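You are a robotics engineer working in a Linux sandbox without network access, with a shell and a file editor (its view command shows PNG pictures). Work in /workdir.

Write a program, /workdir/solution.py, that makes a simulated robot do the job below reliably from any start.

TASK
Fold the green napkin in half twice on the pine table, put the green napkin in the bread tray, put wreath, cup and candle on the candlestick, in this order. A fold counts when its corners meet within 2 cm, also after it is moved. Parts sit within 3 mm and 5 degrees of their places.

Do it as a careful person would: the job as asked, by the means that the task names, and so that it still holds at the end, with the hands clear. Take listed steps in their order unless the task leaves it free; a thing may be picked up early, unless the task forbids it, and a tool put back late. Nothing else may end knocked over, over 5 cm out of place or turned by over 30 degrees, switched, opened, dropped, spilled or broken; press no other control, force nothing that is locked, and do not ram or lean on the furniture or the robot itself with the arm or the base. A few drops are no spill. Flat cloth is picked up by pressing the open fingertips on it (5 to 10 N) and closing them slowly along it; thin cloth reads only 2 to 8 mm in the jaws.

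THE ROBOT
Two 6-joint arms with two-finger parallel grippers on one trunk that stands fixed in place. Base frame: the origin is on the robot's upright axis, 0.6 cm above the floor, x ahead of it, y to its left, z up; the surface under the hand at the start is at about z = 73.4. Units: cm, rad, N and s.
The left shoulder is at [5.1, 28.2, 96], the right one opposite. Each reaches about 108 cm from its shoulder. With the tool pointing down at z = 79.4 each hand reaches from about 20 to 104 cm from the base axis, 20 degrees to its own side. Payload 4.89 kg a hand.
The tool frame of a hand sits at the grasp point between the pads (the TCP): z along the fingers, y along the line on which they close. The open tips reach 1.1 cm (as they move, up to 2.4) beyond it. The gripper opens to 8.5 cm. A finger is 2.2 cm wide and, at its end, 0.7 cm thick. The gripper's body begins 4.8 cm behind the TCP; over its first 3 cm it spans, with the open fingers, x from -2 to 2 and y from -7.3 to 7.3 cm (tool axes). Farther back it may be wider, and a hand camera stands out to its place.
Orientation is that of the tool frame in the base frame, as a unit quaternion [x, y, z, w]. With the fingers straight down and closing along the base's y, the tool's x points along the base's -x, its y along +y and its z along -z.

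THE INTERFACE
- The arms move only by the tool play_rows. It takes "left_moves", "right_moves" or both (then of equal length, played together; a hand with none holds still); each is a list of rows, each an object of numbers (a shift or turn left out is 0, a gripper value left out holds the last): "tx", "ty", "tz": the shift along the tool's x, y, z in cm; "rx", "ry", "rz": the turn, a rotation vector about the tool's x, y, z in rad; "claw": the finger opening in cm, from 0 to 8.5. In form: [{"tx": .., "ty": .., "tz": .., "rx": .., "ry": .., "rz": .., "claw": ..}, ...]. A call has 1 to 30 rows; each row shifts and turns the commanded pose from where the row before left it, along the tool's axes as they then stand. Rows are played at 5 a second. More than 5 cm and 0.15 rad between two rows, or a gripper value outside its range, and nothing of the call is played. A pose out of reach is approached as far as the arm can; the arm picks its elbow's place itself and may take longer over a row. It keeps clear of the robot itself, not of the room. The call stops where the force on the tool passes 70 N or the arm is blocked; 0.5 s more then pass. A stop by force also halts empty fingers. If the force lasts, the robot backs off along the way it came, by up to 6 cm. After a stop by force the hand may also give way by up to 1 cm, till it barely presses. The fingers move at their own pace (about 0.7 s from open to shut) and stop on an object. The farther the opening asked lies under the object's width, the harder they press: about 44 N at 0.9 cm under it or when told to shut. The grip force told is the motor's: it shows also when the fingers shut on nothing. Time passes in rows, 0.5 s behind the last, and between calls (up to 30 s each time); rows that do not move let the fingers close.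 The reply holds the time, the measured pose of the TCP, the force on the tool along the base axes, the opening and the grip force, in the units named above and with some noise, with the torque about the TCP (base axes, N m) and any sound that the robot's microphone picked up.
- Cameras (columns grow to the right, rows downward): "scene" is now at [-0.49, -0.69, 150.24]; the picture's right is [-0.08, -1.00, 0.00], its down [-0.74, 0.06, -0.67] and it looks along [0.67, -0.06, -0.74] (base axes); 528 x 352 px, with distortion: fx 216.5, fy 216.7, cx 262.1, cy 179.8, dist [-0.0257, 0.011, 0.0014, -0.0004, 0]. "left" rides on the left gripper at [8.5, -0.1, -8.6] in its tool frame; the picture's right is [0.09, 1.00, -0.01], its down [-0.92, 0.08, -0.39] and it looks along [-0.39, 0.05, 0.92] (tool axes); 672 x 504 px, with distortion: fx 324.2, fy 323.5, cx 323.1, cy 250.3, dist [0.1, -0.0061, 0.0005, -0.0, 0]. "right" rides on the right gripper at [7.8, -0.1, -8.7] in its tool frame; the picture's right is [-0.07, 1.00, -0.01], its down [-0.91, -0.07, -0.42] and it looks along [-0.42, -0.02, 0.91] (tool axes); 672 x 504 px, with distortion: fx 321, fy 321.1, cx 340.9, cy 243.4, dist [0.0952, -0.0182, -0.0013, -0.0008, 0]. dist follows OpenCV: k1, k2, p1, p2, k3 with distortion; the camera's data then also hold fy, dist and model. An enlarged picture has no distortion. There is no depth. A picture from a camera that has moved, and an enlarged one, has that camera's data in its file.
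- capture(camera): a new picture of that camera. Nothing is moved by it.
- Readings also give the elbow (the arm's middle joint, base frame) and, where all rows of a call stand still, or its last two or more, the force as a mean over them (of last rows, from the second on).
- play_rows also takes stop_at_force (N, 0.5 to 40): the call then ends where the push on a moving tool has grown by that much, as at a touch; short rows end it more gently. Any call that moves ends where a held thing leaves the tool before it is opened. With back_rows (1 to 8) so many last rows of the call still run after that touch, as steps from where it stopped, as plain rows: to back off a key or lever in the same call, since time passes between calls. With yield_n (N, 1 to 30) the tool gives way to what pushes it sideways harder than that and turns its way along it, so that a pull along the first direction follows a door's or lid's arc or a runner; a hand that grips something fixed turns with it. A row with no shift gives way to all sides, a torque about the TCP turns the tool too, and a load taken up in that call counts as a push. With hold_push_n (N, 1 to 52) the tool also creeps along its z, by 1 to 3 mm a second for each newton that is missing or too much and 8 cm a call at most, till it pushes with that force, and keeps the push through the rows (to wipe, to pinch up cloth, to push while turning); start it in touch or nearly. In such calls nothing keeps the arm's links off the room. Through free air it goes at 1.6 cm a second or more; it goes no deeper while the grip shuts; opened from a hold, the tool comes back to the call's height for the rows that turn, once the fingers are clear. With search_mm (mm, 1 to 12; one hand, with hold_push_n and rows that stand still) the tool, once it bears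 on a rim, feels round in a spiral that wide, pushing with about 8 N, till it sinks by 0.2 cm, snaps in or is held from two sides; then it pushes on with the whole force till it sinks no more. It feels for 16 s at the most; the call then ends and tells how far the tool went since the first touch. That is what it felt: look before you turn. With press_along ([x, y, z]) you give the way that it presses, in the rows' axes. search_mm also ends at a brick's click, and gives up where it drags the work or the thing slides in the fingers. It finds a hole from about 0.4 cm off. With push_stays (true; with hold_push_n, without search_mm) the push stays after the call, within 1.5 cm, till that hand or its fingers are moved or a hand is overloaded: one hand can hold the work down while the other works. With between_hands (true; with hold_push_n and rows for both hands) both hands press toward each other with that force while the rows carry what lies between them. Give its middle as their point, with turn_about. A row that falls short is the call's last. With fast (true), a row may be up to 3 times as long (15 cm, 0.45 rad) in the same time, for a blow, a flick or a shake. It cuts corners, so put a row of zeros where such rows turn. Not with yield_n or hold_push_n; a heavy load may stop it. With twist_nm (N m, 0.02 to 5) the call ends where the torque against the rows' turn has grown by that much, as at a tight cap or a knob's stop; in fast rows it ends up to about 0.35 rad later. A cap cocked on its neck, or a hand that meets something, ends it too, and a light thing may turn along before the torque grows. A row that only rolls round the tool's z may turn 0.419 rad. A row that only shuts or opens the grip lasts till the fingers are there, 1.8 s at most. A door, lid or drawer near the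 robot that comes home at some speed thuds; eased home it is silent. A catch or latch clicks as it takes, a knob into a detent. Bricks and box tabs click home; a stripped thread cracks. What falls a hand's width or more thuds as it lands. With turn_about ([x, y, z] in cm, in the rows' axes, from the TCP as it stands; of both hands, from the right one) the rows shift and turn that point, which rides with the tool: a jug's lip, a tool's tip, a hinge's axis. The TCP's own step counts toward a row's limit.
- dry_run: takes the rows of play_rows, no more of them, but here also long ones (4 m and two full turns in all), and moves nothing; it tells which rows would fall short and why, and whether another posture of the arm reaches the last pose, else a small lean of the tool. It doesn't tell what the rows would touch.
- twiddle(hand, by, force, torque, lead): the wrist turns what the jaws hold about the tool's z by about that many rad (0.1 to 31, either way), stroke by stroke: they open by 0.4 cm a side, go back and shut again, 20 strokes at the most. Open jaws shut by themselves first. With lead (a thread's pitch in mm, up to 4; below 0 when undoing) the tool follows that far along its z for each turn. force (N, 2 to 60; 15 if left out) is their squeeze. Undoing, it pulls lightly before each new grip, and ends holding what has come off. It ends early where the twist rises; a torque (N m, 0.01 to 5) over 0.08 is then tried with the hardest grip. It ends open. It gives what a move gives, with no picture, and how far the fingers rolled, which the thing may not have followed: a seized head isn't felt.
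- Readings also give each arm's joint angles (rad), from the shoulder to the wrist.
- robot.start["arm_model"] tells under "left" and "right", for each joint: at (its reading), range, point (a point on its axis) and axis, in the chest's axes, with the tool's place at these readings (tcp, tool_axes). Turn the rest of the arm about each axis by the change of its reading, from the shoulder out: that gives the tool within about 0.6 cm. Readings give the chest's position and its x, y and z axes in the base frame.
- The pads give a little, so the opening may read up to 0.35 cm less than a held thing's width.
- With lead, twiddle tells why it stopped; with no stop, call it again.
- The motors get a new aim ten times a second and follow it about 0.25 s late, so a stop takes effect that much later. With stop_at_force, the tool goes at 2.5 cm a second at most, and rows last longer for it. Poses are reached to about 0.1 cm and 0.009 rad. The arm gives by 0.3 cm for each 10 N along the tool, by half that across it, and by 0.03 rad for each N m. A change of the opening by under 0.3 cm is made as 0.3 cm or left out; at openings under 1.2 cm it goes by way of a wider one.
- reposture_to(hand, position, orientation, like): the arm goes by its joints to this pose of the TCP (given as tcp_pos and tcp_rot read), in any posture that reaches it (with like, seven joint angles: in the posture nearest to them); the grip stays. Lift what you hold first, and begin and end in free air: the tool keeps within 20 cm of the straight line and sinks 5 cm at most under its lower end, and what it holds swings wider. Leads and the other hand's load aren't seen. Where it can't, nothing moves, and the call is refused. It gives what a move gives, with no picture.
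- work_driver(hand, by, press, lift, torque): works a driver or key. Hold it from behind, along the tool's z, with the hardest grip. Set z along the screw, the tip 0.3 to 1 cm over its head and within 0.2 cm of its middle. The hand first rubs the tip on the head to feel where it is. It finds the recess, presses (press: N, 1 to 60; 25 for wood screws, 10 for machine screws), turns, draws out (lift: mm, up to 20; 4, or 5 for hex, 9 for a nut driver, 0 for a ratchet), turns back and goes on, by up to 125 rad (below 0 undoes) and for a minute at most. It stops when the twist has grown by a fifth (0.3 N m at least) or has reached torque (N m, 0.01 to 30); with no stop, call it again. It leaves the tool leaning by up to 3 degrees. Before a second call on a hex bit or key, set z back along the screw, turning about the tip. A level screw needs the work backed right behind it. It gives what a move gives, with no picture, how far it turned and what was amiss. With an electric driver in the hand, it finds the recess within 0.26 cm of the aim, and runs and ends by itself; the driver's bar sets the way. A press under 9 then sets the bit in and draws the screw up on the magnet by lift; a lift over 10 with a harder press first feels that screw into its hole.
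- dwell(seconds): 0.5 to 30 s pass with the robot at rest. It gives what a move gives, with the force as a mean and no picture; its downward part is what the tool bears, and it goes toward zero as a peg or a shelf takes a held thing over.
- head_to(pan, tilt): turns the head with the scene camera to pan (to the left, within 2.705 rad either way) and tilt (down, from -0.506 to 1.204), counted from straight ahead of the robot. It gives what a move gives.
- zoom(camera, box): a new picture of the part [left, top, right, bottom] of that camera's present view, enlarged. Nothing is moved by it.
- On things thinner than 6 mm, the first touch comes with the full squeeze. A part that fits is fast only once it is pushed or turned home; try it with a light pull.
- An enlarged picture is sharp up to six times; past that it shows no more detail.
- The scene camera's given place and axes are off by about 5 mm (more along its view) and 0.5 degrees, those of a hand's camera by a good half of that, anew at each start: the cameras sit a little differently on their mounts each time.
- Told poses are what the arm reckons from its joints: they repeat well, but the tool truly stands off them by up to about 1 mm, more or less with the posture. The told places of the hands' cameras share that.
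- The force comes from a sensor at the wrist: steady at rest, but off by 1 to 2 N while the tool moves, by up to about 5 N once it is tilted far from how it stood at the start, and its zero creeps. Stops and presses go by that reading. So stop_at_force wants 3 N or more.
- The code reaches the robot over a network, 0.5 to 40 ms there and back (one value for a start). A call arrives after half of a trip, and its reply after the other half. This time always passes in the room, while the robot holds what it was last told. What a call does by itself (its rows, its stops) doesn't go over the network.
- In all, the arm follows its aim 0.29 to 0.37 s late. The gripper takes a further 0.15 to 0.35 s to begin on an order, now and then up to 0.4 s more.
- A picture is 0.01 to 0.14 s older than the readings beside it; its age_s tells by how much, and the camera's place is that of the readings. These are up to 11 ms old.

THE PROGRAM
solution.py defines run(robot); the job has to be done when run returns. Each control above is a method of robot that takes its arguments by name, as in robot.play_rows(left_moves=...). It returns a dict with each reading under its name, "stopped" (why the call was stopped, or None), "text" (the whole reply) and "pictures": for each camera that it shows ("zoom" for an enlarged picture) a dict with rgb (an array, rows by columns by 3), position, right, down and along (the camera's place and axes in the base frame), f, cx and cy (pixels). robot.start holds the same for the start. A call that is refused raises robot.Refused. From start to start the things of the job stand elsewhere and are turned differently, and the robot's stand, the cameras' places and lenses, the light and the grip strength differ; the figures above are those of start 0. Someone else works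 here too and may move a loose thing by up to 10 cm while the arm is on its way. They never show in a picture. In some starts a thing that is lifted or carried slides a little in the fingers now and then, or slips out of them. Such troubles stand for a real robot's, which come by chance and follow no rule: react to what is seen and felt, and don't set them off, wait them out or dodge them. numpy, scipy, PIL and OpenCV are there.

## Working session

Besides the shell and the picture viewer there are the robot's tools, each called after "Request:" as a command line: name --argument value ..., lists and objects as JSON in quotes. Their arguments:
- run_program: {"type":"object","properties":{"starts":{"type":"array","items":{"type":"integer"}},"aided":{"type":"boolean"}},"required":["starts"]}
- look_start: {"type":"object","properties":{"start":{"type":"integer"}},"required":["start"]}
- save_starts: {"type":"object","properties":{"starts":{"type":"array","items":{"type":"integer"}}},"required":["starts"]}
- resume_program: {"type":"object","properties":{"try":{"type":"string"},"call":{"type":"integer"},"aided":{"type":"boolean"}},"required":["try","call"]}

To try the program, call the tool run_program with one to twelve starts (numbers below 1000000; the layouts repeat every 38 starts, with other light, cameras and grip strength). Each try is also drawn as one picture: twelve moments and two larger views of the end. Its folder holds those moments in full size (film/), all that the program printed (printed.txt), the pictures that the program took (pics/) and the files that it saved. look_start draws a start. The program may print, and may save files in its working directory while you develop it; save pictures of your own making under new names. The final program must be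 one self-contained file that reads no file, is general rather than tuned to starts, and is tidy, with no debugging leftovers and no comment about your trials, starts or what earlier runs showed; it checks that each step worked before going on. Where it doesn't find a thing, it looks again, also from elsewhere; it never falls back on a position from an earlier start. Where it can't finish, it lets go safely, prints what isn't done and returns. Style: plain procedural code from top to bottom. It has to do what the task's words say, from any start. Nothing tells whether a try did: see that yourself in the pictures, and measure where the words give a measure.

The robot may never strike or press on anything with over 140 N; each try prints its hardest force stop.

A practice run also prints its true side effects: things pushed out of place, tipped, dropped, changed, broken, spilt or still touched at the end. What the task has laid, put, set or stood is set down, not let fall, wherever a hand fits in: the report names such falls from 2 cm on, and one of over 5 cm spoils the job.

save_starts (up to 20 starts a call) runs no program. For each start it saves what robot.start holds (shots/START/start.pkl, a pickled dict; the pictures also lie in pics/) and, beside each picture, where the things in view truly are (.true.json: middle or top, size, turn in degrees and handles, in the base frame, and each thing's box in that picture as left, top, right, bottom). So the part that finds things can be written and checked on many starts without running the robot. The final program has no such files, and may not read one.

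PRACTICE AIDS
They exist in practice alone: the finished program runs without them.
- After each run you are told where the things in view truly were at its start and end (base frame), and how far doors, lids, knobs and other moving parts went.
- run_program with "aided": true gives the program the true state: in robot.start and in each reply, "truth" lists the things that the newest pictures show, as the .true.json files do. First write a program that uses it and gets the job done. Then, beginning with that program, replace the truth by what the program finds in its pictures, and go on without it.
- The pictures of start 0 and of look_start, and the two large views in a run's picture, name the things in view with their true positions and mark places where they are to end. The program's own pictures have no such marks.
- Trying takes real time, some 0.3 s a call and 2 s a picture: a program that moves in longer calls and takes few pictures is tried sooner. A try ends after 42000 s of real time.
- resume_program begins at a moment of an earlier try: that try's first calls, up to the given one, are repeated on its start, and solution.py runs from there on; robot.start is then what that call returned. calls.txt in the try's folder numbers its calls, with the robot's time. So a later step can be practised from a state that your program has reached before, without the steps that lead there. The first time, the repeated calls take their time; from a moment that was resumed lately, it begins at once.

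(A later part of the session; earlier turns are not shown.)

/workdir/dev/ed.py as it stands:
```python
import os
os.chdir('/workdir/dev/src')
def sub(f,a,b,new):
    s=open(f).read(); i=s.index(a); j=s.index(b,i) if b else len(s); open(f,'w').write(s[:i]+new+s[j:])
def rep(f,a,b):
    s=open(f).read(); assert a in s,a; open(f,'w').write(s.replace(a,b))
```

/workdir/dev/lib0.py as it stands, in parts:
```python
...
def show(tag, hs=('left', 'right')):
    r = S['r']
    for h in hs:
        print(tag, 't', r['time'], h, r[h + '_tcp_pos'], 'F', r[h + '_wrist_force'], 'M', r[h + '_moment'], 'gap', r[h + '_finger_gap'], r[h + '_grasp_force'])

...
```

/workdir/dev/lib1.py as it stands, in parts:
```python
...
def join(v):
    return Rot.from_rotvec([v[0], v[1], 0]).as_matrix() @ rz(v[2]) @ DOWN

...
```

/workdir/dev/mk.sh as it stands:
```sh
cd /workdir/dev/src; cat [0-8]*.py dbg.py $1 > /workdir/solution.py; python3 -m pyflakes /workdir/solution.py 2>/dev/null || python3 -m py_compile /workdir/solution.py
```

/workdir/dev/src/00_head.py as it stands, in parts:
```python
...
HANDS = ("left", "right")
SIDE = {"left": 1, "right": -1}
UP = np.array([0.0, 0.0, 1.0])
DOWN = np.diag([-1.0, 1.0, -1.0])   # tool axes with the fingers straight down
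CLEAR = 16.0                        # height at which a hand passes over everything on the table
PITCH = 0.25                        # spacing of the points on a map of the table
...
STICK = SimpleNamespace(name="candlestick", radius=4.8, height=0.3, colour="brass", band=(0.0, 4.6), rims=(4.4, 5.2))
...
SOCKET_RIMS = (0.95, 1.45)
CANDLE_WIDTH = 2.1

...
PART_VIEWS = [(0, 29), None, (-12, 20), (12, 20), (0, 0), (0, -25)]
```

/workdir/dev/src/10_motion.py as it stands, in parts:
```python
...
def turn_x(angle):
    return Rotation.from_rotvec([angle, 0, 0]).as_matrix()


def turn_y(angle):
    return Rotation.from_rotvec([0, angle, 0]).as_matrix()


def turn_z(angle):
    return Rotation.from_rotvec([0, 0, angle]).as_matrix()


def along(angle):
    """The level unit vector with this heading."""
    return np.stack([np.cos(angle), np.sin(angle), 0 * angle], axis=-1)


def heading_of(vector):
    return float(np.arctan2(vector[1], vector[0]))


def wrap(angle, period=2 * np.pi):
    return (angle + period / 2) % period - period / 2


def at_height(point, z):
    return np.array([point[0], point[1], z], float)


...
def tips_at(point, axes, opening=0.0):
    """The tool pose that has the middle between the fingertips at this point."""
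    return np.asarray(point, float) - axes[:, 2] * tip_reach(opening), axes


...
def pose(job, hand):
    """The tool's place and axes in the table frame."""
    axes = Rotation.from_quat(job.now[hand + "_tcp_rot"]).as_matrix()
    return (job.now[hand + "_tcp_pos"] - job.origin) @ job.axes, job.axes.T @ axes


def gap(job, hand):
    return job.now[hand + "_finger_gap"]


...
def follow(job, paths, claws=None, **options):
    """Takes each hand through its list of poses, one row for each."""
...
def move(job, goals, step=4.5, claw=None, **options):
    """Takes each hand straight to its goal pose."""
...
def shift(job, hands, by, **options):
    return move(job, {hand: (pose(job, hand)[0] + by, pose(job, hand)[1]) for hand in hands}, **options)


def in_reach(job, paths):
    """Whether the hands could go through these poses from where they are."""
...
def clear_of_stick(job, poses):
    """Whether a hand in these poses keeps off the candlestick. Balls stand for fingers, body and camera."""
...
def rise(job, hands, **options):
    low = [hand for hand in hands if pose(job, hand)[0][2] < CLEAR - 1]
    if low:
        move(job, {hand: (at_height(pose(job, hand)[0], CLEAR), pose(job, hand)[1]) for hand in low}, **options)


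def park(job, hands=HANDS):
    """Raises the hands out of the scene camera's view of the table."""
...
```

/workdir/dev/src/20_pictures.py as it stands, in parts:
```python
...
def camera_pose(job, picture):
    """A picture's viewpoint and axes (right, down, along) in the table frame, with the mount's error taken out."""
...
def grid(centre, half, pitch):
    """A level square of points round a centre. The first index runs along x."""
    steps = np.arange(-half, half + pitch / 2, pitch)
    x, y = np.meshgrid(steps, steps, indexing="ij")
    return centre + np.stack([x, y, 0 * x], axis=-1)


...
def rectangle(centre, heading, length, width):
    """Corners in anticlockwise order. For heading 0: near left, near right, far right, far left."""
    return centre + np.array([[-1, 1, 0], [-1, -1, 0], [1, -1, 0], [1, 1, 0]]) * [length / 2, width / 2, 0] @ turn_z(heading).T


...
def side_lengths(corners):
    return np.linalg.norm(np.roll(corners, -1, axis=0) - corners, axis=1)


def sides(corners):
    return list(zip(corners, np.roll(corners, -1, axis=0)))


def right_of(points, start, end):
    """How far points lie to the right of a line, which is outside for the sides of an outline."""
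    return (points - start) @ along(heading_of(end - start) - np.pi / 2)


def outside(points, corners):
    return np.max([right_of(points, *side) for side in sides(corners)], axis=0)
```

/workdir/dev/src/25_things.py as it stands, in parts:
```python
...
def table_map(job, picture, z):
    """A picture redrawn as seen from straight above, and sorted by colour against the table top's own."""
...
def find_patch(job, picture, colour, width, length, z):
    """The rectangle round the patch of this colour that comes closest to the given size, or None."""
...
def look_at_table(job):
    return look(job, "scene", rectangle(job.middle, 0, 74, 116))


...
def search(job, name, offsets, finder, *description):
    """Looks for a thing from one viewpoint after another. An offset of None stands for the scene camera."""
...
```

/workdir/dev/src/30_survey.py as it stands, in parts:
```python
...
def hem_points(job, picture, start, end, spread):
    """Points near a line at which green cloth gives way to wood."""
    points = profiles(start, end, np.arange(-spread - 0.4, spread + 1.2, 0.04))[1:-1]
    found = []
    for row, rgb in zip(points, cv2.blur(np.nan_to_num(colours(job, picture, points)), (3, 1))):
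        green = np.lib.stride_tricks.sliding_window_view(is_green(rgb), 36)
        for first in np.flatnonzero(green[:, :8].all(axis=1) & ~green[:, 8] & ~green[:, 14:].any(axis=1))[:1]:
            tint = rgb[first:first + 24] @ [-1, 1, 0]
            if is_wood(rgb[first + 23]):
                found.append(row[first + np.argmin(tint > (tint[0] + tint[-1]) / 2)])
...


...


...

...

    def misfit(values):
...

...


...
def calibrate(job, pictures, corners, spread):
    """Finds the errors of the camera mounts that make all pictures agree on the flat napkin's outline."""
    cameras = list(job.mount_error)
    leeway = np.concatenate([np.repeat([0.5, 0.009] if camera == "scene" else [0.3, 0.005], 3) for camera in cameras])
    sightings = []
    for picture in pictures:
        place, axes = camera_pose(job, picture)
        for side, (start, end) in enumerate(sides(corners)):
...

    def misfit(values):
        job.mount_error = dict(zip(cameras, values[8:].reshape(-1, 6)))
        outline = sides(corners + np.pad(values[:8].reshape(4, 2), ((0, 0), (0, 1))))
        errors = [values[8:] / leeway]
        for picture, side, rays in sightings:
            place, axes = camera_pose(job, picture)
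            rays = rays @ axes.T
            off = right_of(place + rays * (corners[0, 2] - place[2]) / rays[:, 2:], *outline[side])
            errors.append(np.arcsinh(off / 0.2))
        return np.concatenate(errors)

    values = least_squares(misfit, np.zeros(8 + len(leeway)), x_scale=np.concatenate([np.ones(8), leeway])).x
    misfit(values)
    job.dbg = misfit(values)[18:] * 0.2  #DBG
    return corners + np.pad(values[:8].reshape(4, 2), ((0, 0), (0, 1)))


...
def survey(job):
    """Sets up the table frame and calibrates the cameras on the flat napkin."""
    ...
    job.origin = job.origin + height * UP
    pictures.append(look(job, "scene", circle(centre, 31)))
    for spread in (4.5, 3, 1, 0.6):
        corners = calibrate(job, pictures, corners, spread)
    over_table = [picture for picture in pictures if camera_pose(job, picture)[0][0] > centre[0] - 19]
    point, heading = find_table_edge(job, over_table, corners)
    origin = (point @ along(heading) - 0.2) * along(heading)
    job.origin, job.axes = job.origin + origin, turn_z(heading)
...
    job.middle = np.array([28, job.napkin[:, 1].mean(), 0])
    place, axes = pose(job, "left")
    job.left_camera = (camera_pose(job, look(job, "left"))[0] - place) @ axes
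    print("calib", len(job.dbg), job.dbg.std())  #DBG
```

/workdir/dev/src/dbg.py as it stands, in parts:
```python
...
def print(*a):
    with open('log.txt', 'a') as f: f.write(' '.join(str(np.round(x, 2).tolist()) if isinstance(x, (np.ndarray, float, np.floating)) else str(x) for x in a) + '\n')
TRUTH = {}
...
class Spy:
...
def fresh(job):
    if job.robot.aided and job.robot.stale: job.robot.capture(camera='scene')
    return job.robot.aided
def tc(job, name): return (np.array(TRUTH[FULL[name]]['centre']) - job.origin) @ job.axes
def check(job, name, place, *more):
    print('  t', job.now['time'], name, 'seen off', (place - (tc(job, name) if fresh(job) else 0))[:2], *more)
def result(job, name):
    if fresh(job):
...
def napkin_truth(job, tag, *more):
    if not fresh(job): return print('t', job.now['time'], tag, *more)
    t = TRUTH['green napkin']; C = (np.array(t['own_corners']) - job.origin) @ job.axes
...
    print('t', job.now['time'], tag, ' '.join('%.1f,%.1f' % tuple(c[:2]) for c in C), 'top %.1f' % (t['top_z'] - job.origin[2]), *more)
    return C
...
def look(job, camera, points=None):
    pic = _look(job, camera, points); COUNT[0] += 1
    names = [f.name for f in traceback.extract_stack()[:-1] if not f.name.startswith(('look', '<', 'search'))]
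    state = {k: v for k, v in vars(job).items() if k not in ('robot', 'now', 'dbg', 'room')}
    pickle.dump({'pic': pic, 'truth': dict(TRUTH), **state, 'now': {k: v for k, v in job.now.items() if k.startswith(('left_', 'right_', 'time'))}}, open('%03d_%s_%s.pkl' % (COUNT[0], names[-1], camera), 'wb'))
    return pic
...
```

View /workdir/dev/v.png

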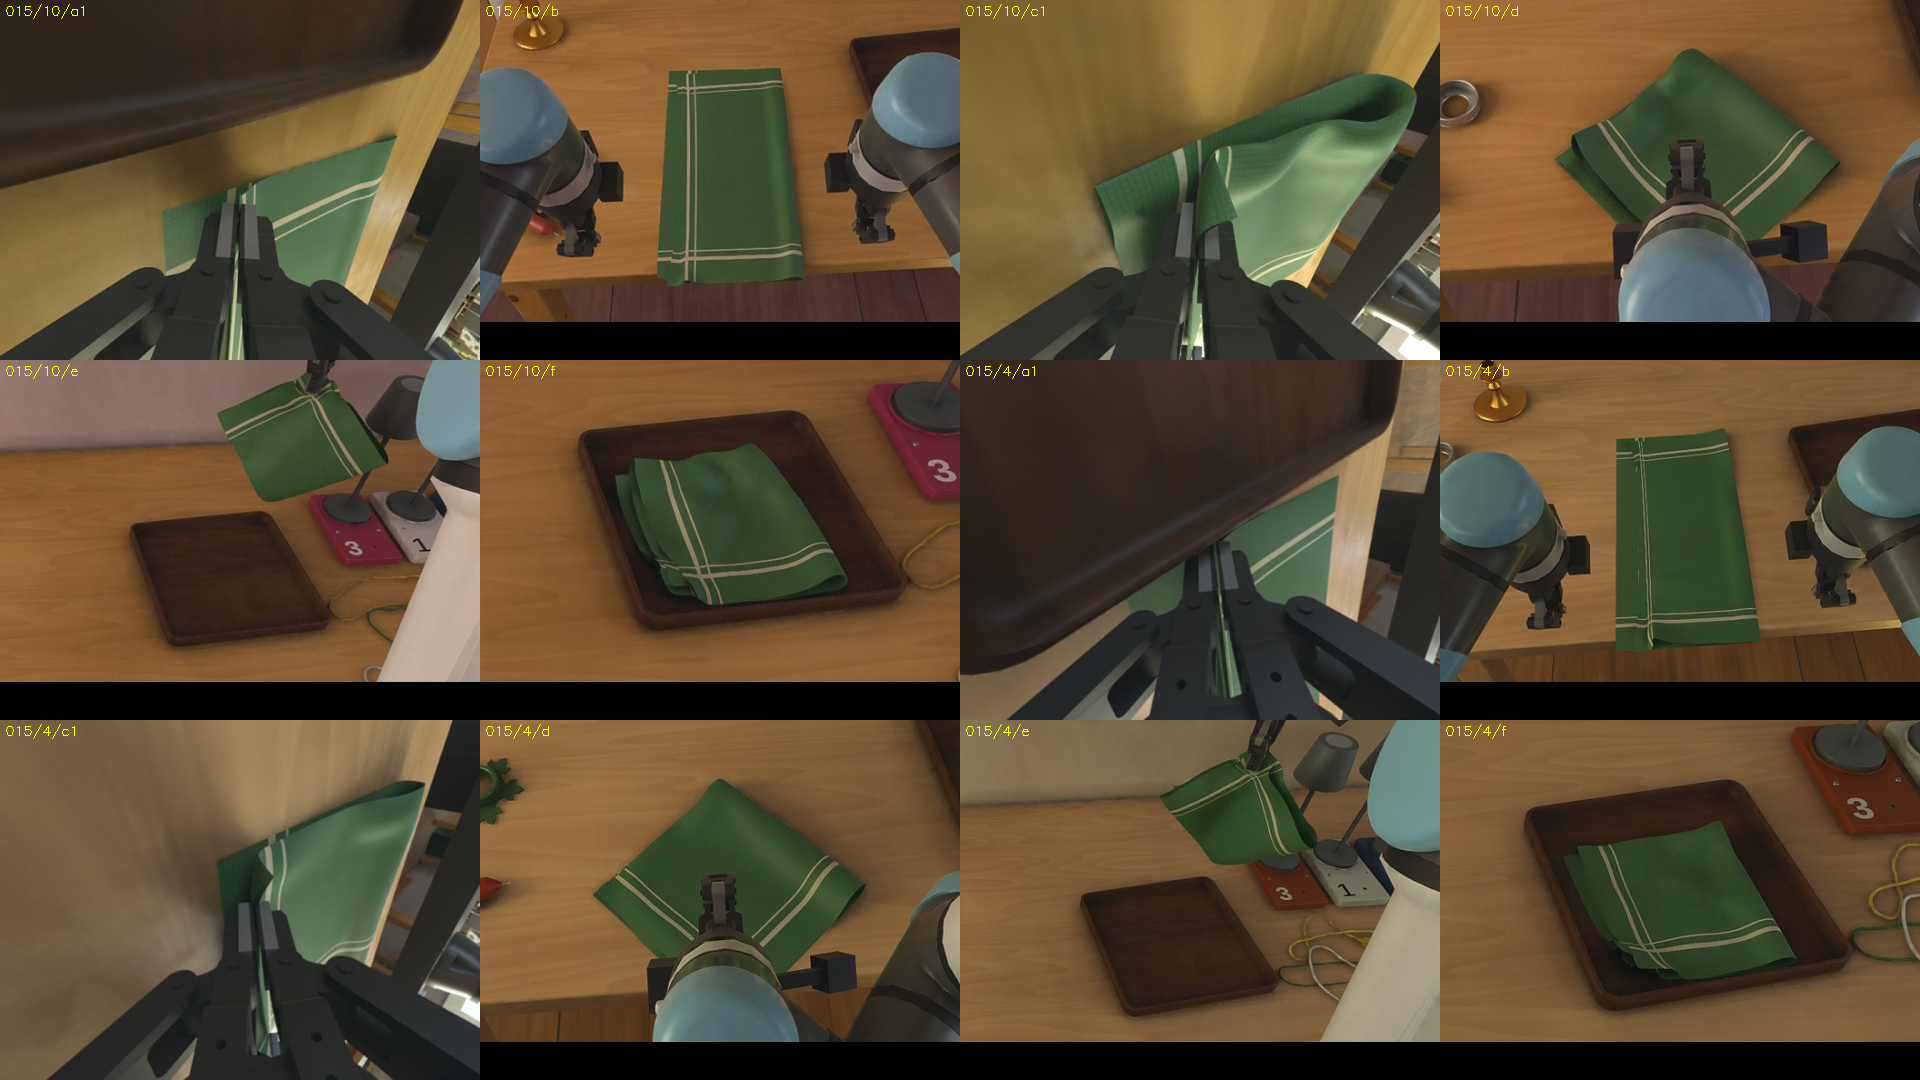

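```bash
cd /workdir/dev/src && python3 - <<'EOF'
exec(open('/workdir/dev/ed.py').read())
rep('30_survey.py','''    return np.reshape(found, (-1, 3))

''','''    found, eye = np.reshape(found, (-1, 3)), camera_pose(job, picture)[0]
    return found[eye[2] > 0.55 * np.linalg.norm(found - eye, axis=1)]


def moved(points, pivot, turn, by):
    return pivot + by + (points - pivot) @ turn_z(turn).T


def track_outline(job, corners):
    """Fits an expected outline of the cloth to what all three cameras show. None if it doesn't lie about there."""
    centre = corners.mean(axis=0)
    pictures = [look(job, "scene", centre + 1.3 * (corners - centre)), *(look(job, hand) for hand in HANDS)]

    def outline(values):
        return moved(corners, centre, values[2] / 20, at_height(values, 0)) + np.pad(values[3:].reshape(4, 2), ((0, 0), (0, 1)))

    def misfit(values):
        errors = [np.arcsinh(right_of(points, *side) / 0.2) for points, side in zip(hems, sides(outline(values)))]
        return np.concatenate([values[:3] / 10, values[3:] / 0.25, *errors])

    values = np.zeros(11)
    for spread in (3, 1.5, 0.7):
        hems = [np.vstack([hem_points(job, picture, *side, spread) for picture in pictures]) for side in sides(outline(values))]
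        hems = [points[points[:, 0] > 1] for points in hems]
        values = least_squares(misfit, values).x
    counts = np.reshape([len(points) for points in hems], (2, 2))
    job.dbg = counts.ravel()  #DBG
    return outline(values) if counts.sum(axis=0).min() >= 12 else None


def find_napkin(job):
    """Updates the napkin's outline, and looks for it afresh if it isn't where it was. Its corners keep their order."""
    found = track_outline(job, job.napkin)
    if found is None:
        print("  lost", job.dbg)  #DBG
        shape = job.napkin - job.napkin.mean(axis=0)
        patch = search(job, "napkin", CLOTH_VIEWS, find_patch, "cloth", *np.sort(side_lengths(shape)[:2]), 0.1)
        patch = max((np.roll(patch, k, axis=0) for k in range(4)), key=lambda corners: np.sum(corners * shape))
        turn = heading_of(patch[1] - patch[0]) - heading_of(shape[1] - shape[0])
        found = track_outline(job, moved(shape, 0, turn, patch.mean(axis=0)))
    if found is None:
        raise RuntimeError("the napkin does not lie flat on the table")
    job.napkin = found

''')
rep('30_survey.py','''            rays = hem_points(job, picture, start, end, spread) - place
            sightings.append((picture, side, rays[-rays[:, 2] > 0.55 * np.linalg.norm(rays, axis=1)] @ axes))
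''','''            sightings.append((picture, side, (hem_points(job, picture, start, end, spread) - place) @ axes))
''')
rep('30_survey.py','    viewpoints = [None, (0, 10), (0, -10)]\n','')
rep('30_survey.py','viewpoints','CLOTH_VIEWS')
rep('60_parts.py','PART_VIEWS = [(0, 29), None, (-12, 20), (12, 20), (0, 0), (0, -25)]\n\n\n','')
rep('00_head.py','CANDLE_WIDTH = 2.1\n','''CANDLE_WIDTH = 2.1

# Where to look from: a hand at this offset from the middle of the work area, or the scene camera (None).
CLOTH_VIEWS = [None, (0, 10), (0, -10)]
TRAY_VIEWS = [None, (0, -30), (-10, -20), (10, -40)]
PART_VIEWS = [(0, 29), None, (-12, 20), (12, 20), (0, 0), (0, -25)]


''')
rep('30_survey.py','    job.napkin = (corners - origin) @ job.axes\n','''    corners = (corners - origin) @ job.axes
    job.napkin = np.roll(corners, -np.argmax(corners @ [-1, 1, 0]), axis=0)
''')
EOF
cat > 40_cloth.py <<'EOF'


# ---------------------------------------------------------------- sliding the napkin

def look_round(job):
    """Notes where the candlestick stands, and maps how far each place is from the nearest thing beside the napkin."""
    job.socket = at_height(search(job, STICK.name, [None, *PART_VIEWS], find_round_thing, STICK), 2 * STICK.radius)
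    park(job)
    points, _, masks = table_map(job, look_at_table(job), 0.8)
    free = masks["bare"] | (outside(points, job.napkin) < 1) & ~masks["dark"] | (points[..., 0] < 1)
    taken = ndimage.binary_opening(~free, iterations=2)
    job.room = (ndimage.distance_transform_edt(~taken) - ndimage.distance_transform_edt(taken)) * PITCH


def plan_slide(job, turn, forward):
    """Shifts for the steps of a turn about the napkin's middle that keep it off the things round it."""
    centre = job.napkin.mean(axis=0)
    count = int(np.ceil(max(abs(turn) / 0.057, abs(forward) / 0.9, 4)))
    hem = np.vstack([np.linspace(*side, 20) for side in sides(job.napkin)])
    detours, steps = grid(np.zeros(3), 10, 0.5), grid(np.zeros(3), 1, 0.5)
    effort = 0.5 * (steps ** 2).sum(axis=2)
    costs = [1e6 * np.any(detours, axis=2)]
    for share in np.arange(1, count + 1) / count:
        points = moved(hem, centre, turn * share, [forward * share, 0, 0]) + detours[:, :, None]
        cells = np.moveaxis(points - job.middle, -1, 0)[:2] / PITCH + len(job.room) // 2
        room = ndimage.map_coordinates(job.room, cells, order=1, mode="nearest").min(axis=2)
        crowding = np.maximum(2.5 - room, 0) ** 2 + np.maximum(-3 - points[..., 0].min(axis=2), 0) ** 2
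        costs.append(ndimage.grey_erosion(costs[-1], structure=-effort, mode="nearest") + crowding)
    way = [detours.reshape(-1, 3)[np.argmin(costs[-1] + 1e6 * np.abs(detours[..., 0]))]]
    for cost in costs[-2::-1]:
        step = detours - way[0]
        total = cost + 0.5 * (step ** 2).sum(axis=2) + 1e6 * (np.abs(step).max(axis=2) > 1)
        way.insert(0, detours.reshape(-1, 3)[np.argmin(total)])
    way = np.array(way)
    way[1:-1] = (way[:-2] + way[1:-1] + way[2:]) / 3
    print("  plan", turn, forward, way[count // 3, :2], way[-1, :2], costs[-1][20].min())  #DBG
    return [(turn * k / count, detour + [forward * k / count, 0, 0]) for k, detour in enumerate(way)]


def near_hem(corners):
    """The middle of the side that is to go over the table's edge, and the heading from there into the cloth."""
    return (corners[0] + corners[1]) / 2, heading_of(corners[3] - corners[0])


def near_corner(corners):
    """The corner that is to go over the table's edge, and the heading from there into the cloth."""
    return corners[0], heading_of(sum((corners[k] - corners[0]) / np.linalg.norm(corners[k] - corners[0]) for k in (1, 3)))


def slide_to_edge(job, leading_part, overhang, presses):
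    """Slides the napkin under the fingertips till a part of it sticks out over the table's edge.

    Each hand's press is its place (x, y) and yaw, counted from that part.
    """
    def pressing(hand, z):
        x, y, yaw = presses[hand]
        return tips_at(at_height(anchor, z) + turn_z(heading) @ [x, y, 0], turn_z(heading + yaw) @ DOWN, 6)

    slides = 0
    for _ in range(12):
        find_napkin(job)
        napkin_truth(job, "slide", job.napkin[:, :2].round(1), job.dbg)  #DBG
        anchor, heading = leading_part(job.napkin)
        if abs(anchor[0] + overhang) + abs(heading) * side_lengths(job.napkin).prod() / 80 < 0.3 + 0.2 * slides:
            return
        if any(np.linalg.norm(pose(job, hand)[0] - pressing(hand, 7)[0]) > 2 for hand in presses):
            rise(job, presses)
            move(job, {hand: pressing(hand, CLEAR - 2) for hand in presses}, claw=6)
            move(job, {hand: pressing(hand, 7) for hand in presses})
            continue
        centre = job.napkin.mean(axis=0)
        way = plan_slide(job, -heading, -overhang - moved(anchor, centre, -heading, 0)[0])
        move(job, {hand: pressing(hand, 0.3) for hand in presses}, step=1.2, claw=6)
        paths = {hand: [(moved(pose(job, hand)[0], centre, turn, by), turn_z(turn) @ pose(job, hand)[1]) for turn, by in way]
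                 for hand in presses}
        follow(job, paths, hold_push_n=4.5)
        shift(job, presses, 7 * UP, step=3)
        job.napkin = moved(job.napkin, centre, *way[-1])
        slides += 1
    raise RuntimeError("the napkin could not be brought to the table's edge")


# ---------------------------------------------------------------- folding

def jaws_at(hand, point, tilt, skew=0.0, opening=0.0, heading=0.0):
    """The tool pose that has the jaws across a hem, with the near fingertip at a point (the far one if opening < 0).

    Tilt leans the fingers along the heading; skew leans them outward, which lifts the camera at the outer side.
    """
    frame = turn_z(heading) @ turn_y(-tilt)
    axes = frame @ turn_x(SIDE[hand] * skew) @ turn_z(-SIDE[hand] * np.pi / 2) @ DOWN
    return tips_at(point + frame @ [opening / 2, 0, 0.9 * abs(np.sin(skew))], axes, abs(opening))


def scoop(job, grips, overhang):
    """Brings one finger of each hand up under the cloth that sticks out over the edge, and shuts the other on it."""
    def at(x, z, opening):
        return {hand: jaws_at(hand, np.array([x, grip.y, z]), 0.65, grip.skew, opening) for hand, grip in grips.items()}

    move(job, at(-overhang - 1.4, 6, 8), claw=8)
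    move(job, at(-overhang - 1.4, -overhang - 0.7, 8), step=2.5)
    move(job, at(-0.6, -overhang - 0.7, 8), step=1)
    move(job, at(-0.6, 0.5, 8), step=0.7)
    openings = [7, 6, 5, 4, 3, 2, 0, 0, 0, 0]
    follow(job, {hand: [at(0.2 - 0.1 * opening, 0.5, opening)[hand] for opening in openings] for hand in grips}, openings)


def holds_cloth(job, hands):
    return all(0.05 < gap(job, hand) < 1 for hand in hands)


def choose_grip(job, hand, inset, least_skew):
    """Where a hand takes the near hem, and leans that keep the whole fold in reach and clear of the candlestick."""
    near_left, near_right = job.napkin[:2]
    x, y, _ = near_left + inset * along(heading_of(near_right - near_left))
    leans = [(skew, tilt) for skew in least_skew + np.arange(0, 0.75, 0.1) for tilt in np.arange(-0.7, 0.05, 0.1)]
    for skew, tilt in sorted(leans, key=sum):
        way = [(-3.6, 6, 0.65, 8), (-3.6, -2.9, 0.65, 8), (0, 16, 0.3, 0), (22, 7, tilt, 0), (26, 1, tilt, 0),
               (30, 1, tilt, 0), (33.5, 2, tilt, 0), (32.5, 8, tilt / 2, 0)]
        poses = [jaws_at(hand, np.array([ahead, y, z]), lean, skew, opening) for ahead, z, lean, opening in way]
        if clear_of_stick(job, poses) and in_reach(job, {hand: poses}):
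            print("  grip", hand, y, -x, skew, tilt)  #DBG
            return SimpleNamespace(y=y, depth=-x, inset=inset, skew=skew, tilt=tilt)
    raise RuntimeError("the napkin's hem is out of the hands' reach")


def fold(job, insets, least_skew):
    """Lays the near hem on the far one. The hands hold it at the given distances from its left end."""
    rise(job, HANDS)
    move(job, {hand: jaws_at(hand, np.array([4, job.napkin[:2, 1].mean() + 18 * SIDE[hand], 13]), 0.3) for hand in HANDS})
    grips = {hand: choose_grip(job, hand, inset, least_skew) for hand, inset in zip(HANDS, insets)}
    scoop(job, grips, 2)
    napkin_truth(job, "closed", gap(job, "left"), gap(job, "right"))  #DBG
    move(job, {hand: jaws_at(hand, np.array([0, grip.y, 16]), 0.3, grip.skew) for hand, grip in grips.items()}, step=1.5)
    width, length = side_lengths(job.napkin)[2:]
    lower = track_outline(job, rectangle(job.napkin.mean(axis=0) + [0.5, 0, 0], near_hem(job.napkin)[1], length / 2, width))
    napkin_truth(job, "lifted", lower is not None and lower[2:, :2].round(1), job.dbg)  #DBG
    heading = heading_of(lower[3] - lower[0])
    for hand, grip in grips.items():
        grip.goal = lower[3] + grip.inset * along(heading_of(lower[2] - lower[3])) - (grip.depth + V["back"]) * along(heading) + [0, SIDE[hand] * V["spread"], 0]

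    def at(hand, x, z, share, opening=0.0):
        return jaws_at(hand, at_height(grips[hand].goal, z) + x * along(heading), share * grips[hand].tilt, grips[hand].skew, opening)

    move(job, {hand: at(hand, -17.5, 17, 0) for hand in HANDS}, step=1.5)
    shares = np.linspace(0, 1, 21)[1:]
    arc = zip(-17.5 + 8.75 * (shares + np.sin(shares * np.pi / 2)), 1.1 + 7.95 * (1 - shares + np.cos(shares * np.pi / 2)), np.minimum(1.5 * shares, 1))
    way = [*arc, (1, 1.1, 1), (2, 1.1, 1), (3, 1.1, 1)]
    follow(job, {hand: [at(hand, *point) for point in way] for hand in HANDS})
    napkin_truth(job, "laid", [grip.goal[:2].round(1).tolist() for grip in grips.values()]); [look(job, hand) for hand in HANDS]  #DBG
    way = [(3, 1.1, 1, -0.75), *[(3, 1.1, 1, -1.5)] * 3, (3.5, 1.1, 1, -1.5), (4.2, 1.1, 1, -1.5), (5, 1.1, 1, -1.5), (6, 1.3, 1, -1.5), (7, 2.1, 1, -1.5)]
    follow(job, {hand: [at(hand, *point) for point in way] for hand in HANDS}, 1.5)
    move(job, {hand: at(hand, 6, 8, 0.5) for hand in HANDS})
    job.napkin = lower + 3.5 * along(heading)
    park(job)
    find_napkin(job)
    fold_truth(job, side_lengths(job.napkin))  #DBG


def fold_twice(job):
    look_round(job)
    slide_to_edge(job, near_hem, 2, {"left": (6.5, 14, -1), "right": (6.5, -14, 1)})
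    V.update(V1)  #DBG
    fold(job, (2, side_lengths(job.napkin)[0] - 2), 0)
    job.napkin = np.roll(job.napkin, 1, axis=0)
    look_round(job)
    slide_to_edge(job, near_hem, 2, {"left": (7, 3, 0), "right": (33, 3, 2.07)})
    V.update(V2)  #DBG
    fold(job, (2.5, 15.7), -0.15)
    job.napkin = np.roll(job.napkin, 1, axis=0)


# ---------------------------------------------------------------- the tray

def put_in_tray(job):
    look_round(job)
    tray = search(job, "tray", TRAY_VIEWS, find_patch, "dark", 29, 29, 1.5)
    check(job, "tray", tray.mean(axis=0), side_lengths(tray)[:2])  #DBG
    slide_to_edge(job, near_corner, 3, {"right": (9.5, 0, np.pi / 2)})
    y = job.napkin[0, 1]
    scoop(job, {"right": SimpleNamespace(y=y, skew=0)}, 3)
    napkin_truth(job, "closed", gap(job, "right"))  #DBG
    move(job, {"right": jaws_at("right", np.array([8, y, 30]), 0.2)}, step=2)

    def at(x, z, tilt, opening=0.0):
        heading = wrap(heading_of(tray[1] - tray[0]), np.pi / 2) - np.pi / 4
        return jaws_at("right", at_height(tray.mean(axis=0), z) + x * along(heading), tilt, 0, opening, heading)

    move(job, {"right": at(14, 30, 0.1)}, step=2.5)
    seen = find_patch(job, look_at_table(job), "dark", 29, 29, 1.5)
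    tray = tray if seen is None else seen
    check(job, "tray", tray.mean(axis=0), seen is not None, side_lengths(tray)[:2])  #DBG
    move(job, {"right": at(14, 26, 0.1)}, step=1.5)
    move(job, {"right": at(-6.5, 4.5, 0.55)}, step=1.5)
    move(job, {"right": at(-8.5, 1.6, 0.55)}, step=0.8)
    napkin_truth(job, "laid"); look_at_table(job)  #DBG
    way = [(0, 0, 0.7), (0, 0, 1.5), (0, 0, 1.5), (0.5, 0, 1.5), (1.2, 0, 1.5), (2, 0.2, 1.5), (3, 0.8, 1.5), (4, 2, 1.5), (5, 5, 1.5)]
    follow(job, {"right": [at(-8.5 - back, 1.6 + up, 0.55, opening) for back, up, opening in way]}, 1.5)
    park(job)
    look(job, "scene", tray); fold_truth(job); check(job, "napkin", tc(job, "tray") if fresh(job) else 0 * UP)  #DBG
EOF
cat >> dbg.py <<'EOF'
def fold_truth(job, *more):
    if not fresh(job): return print('t', job.now['time'], 'FOLD', *more)
    t = TRUTH['green napkin']; C = ((np.array(t['own_corners']) - job.origin) @ job.axes)[ORDER]
    print('t', job.now['time'], 'FOLD', ' '.join('%.1f,%.1f,%.1f' % tuple(c) for c in C), '| pairs %.1f %.1f' % (np.linalg.norm(C[0] - C[3]), np.linalg.norm(C[1] - C[2])), 'max %.2f' % np.linalg.norm(C[:, None] - C, axis=2).max(), 'top %.1f' % (t['top_z'] - job.origin[2]), *more)
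ORDER = []
V = {}; V1 = dict(back=0.1, spread=0.15); V2 = dict(back=0.1, spread=0.0)
EOF
python3 - <<'EOF'
exec(open('/workdir/dev/ed.py').read())
rep('dbg.py',"""@ job.axes
    print('t', job.now['time'], tag,""","""@ job.axes
    if not ORDER: ORDER.extend(int(np.argmin(np.linalg.norm(C - c, axis=1))) for c in job.napkin)
    C = C[ORDER]
    print('t', job.now['time'], tag,""")
EOF
cd .. && cat > p3.py <<'EOF'

def run(robot):
    job = SimpleNamespace(robot=Spy(robot), now=robot.start, origin=np.array([0, 0, 73.8]), axes=np.eye(3), middle=np.array([65.0, 0, 0]), socket=None, wreathed=False, picked_at=None, mount_error={c: np.zeros(6) for c in ('scene',) + HANDS})
    try:
        survey(job)
        fold_twice(job); put_in_tray(job)
    except Exception: print(traceback.format_exc())
EOF
sed -i "s/if k not in ('robot', 'now', 'dbg')/if k not in ('robot', 'now', 'dbg', 'room')/" src/dbg.py; sh mk.sh ../p3.py
```

```text
(no output)
```

Request:
run_program --starts '[10,30,19]' --aided true

```text
start 10: the program ran to its end; ended at 236 s after 286 calls; force stops 0; side effects: none; picture: runs/025_start10/film.png
truly, at the start (base frame, cm): green napkin middle [63.7, 0.3, 74.1], its own corners [[43.5, 20.0, 74.1], [43.9, -19.9, 74.1], [83.9, -19.5, 74.1], [83.5, 20.5, 74.1]], 100% lying open; pine table top [71.1, -51.1, 74.1], turned -180.0 degrees; bread tray top [65.4, -37.8, 74.7], turned -85.0 degrees; brass candlestick middle [85.3, 33.8, 78.7], turned -99.0 degrees; leaf wreath middle [57.7, 35.7, 74.8], turned -79.0 degrees; drip cup middle [53.8, 23.9, 74.8], turned -99.0 degrees; red candle middle [45.7, 30.3, 75.3], turned 59.0 degrees; candle rest middle [45.9, 31.2, 74.6], turned -73.0 degrees; bread tray middle [65.4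, -37.8, 75.3], turned -85.0 degrees
truly, at the end (base frame, cm): green napkin middle [46.4, -0.7, 74.3], its own corners [[33.4, -0.7, 74.1], [33.3, -0.8, 74.0], [32.8, -0.7, 73.9], [33.5, -1.0, 74.1]], 27% lying open; bread tray top [65.4, -37.8, 74.7], turned -85.0 degrees; brass candlestick middle [85.3, 33.8, 78.7], turned -99.0 degrees; leaf wreath middle [57.7, 35.7, 74.8], turned -79.0 degrees; drip cup middle [53.8, 23.9, 74.8], turned -99.0 degrees; red candle middle [45.7, 30.3, 75.3], turned 59.0 degrees; candle rest middle [45.9, 31.2, 74.6], turned -73.0 degrees; bread tray middle [65.4, -37.8, 75.3], turned -85.0 degrees

start 30: the program ran to its end; ended at 90 s after 115 calls; force stops 0; side effects: none; picture: runs/025_start30/film.png
truly, at the start (base frame, cm): green napkin middle [50.6, 8.1, 73.9], its own corners [[29.1, 26.5, 73.9], [32.3, -13.4, 73.9], [72.1, -10.2, 73.9], [69.0, 29.6, 73.9]], 100% lying open; pine table top [68.4, -43.0, 73.9], turned -176.0 degrees; bread tray top [58.3, -30.7, 74.5], turned -87.0 degrees; brass candlestick middle [77.5, 34.4, 78.7], turned 13.0 degrees; leaf wreath middle [45.8, 35.9, 74.7], turned 101.0 degrees; drip cup middle [60.9, 37.2, 74.7], turned -60.0 degrees; red candle middle [32.0, 34.7, 75.3], turned 91.0 degrees; bread tray middle [58.3, -30.7, 75.2], turned -87.0 degrees; candle rest middle [32.0, 35.1, 74.4], turned -89.0 degrees
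truly, at the end (base frame, cm): green napkin middle [47.4, 6.9, 73.9], its own corners [[26.0, 25.2, 73.4], [29.2, -14.6, 73.5], [69.0, -11.4, 73.9], [65.7, 28.5, 73.9]], 100% lying open; pine table top [68.4, -43.0, 73.9], turned -176.0 degrees; brass candlestick middle [77.5, 34.4, 78.7], turned 13.0 degrees; leaf wreath middle [45.8, 35.9, 74.7], turned 101.0 degrees; red candle middle [32.0, 34.7, 75.3], turned 91.0 degrees; candle rest middle [32.0, 35.1, 74.4], turned -89.0 degrees; bread tray middle [58.3, -30.7, 75.2], turned -87.0 degrees

start 19: the program ran to its end; ended at 90 s after 115 calls; force stops 0; side effects: none; picture: runs/025_start19/film.png
truly, at the start (base frame, cm): green napkin middle [71.9, -10.3, 73.3], its own corners [[50.6, 8.3, 73.3], [53.4, -31.6, 73.3], [93.3, -28.8, 73.3], [90.5, 11.1, 73.3]], 100% lying open; pine table top [83.1, -60.3, 73.2], turned -180.0 degrees; bread tray top [64.4, -49.1, 73.9], turned -88.0 degrees; brass candlestick middle [93.3, 25.7, 78.1], turned -135.0 degrees; leaf wreath middle [72.6, 26.0, 74.0], turned -111.0 degrees; drip cup middle [73.5, 15.5, 74.0], turned -85.0 degrees; red candle middle [54.1, 23.1, 74.6], turned 71.0 degrees; candle rest middle [54.8, 24.2, 73.8], turned -60.0 degrees; bread tray middle [64.4, -49.1, 74.6], turned -88.0 degrees
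truly, at the end (base frame, cm): green napkin middle [65.9, -10.5, 73.3], its own corners [[46.0, 9.6, 72.7], [45.9, -30.4, 72.8], [85.8, -30.5, 73.3], [85.9, 9.5, 73.3]], 100% lying open; brass candlestick middle [93.3, 25.7, 78.1], turned -135.0 degrees; leaf wreath middle [72.6, 26.0, 74.0], turned -111.0 degrees; red candle middle [54.1, 23.1, 74.6], turned 71.0 degrees; candle rest middle [54.8, 24.2, 73.8], turned -60.0 degrees; bread tray middle [64.4, -49.1, 74.6], turned -88.0 degrees
```

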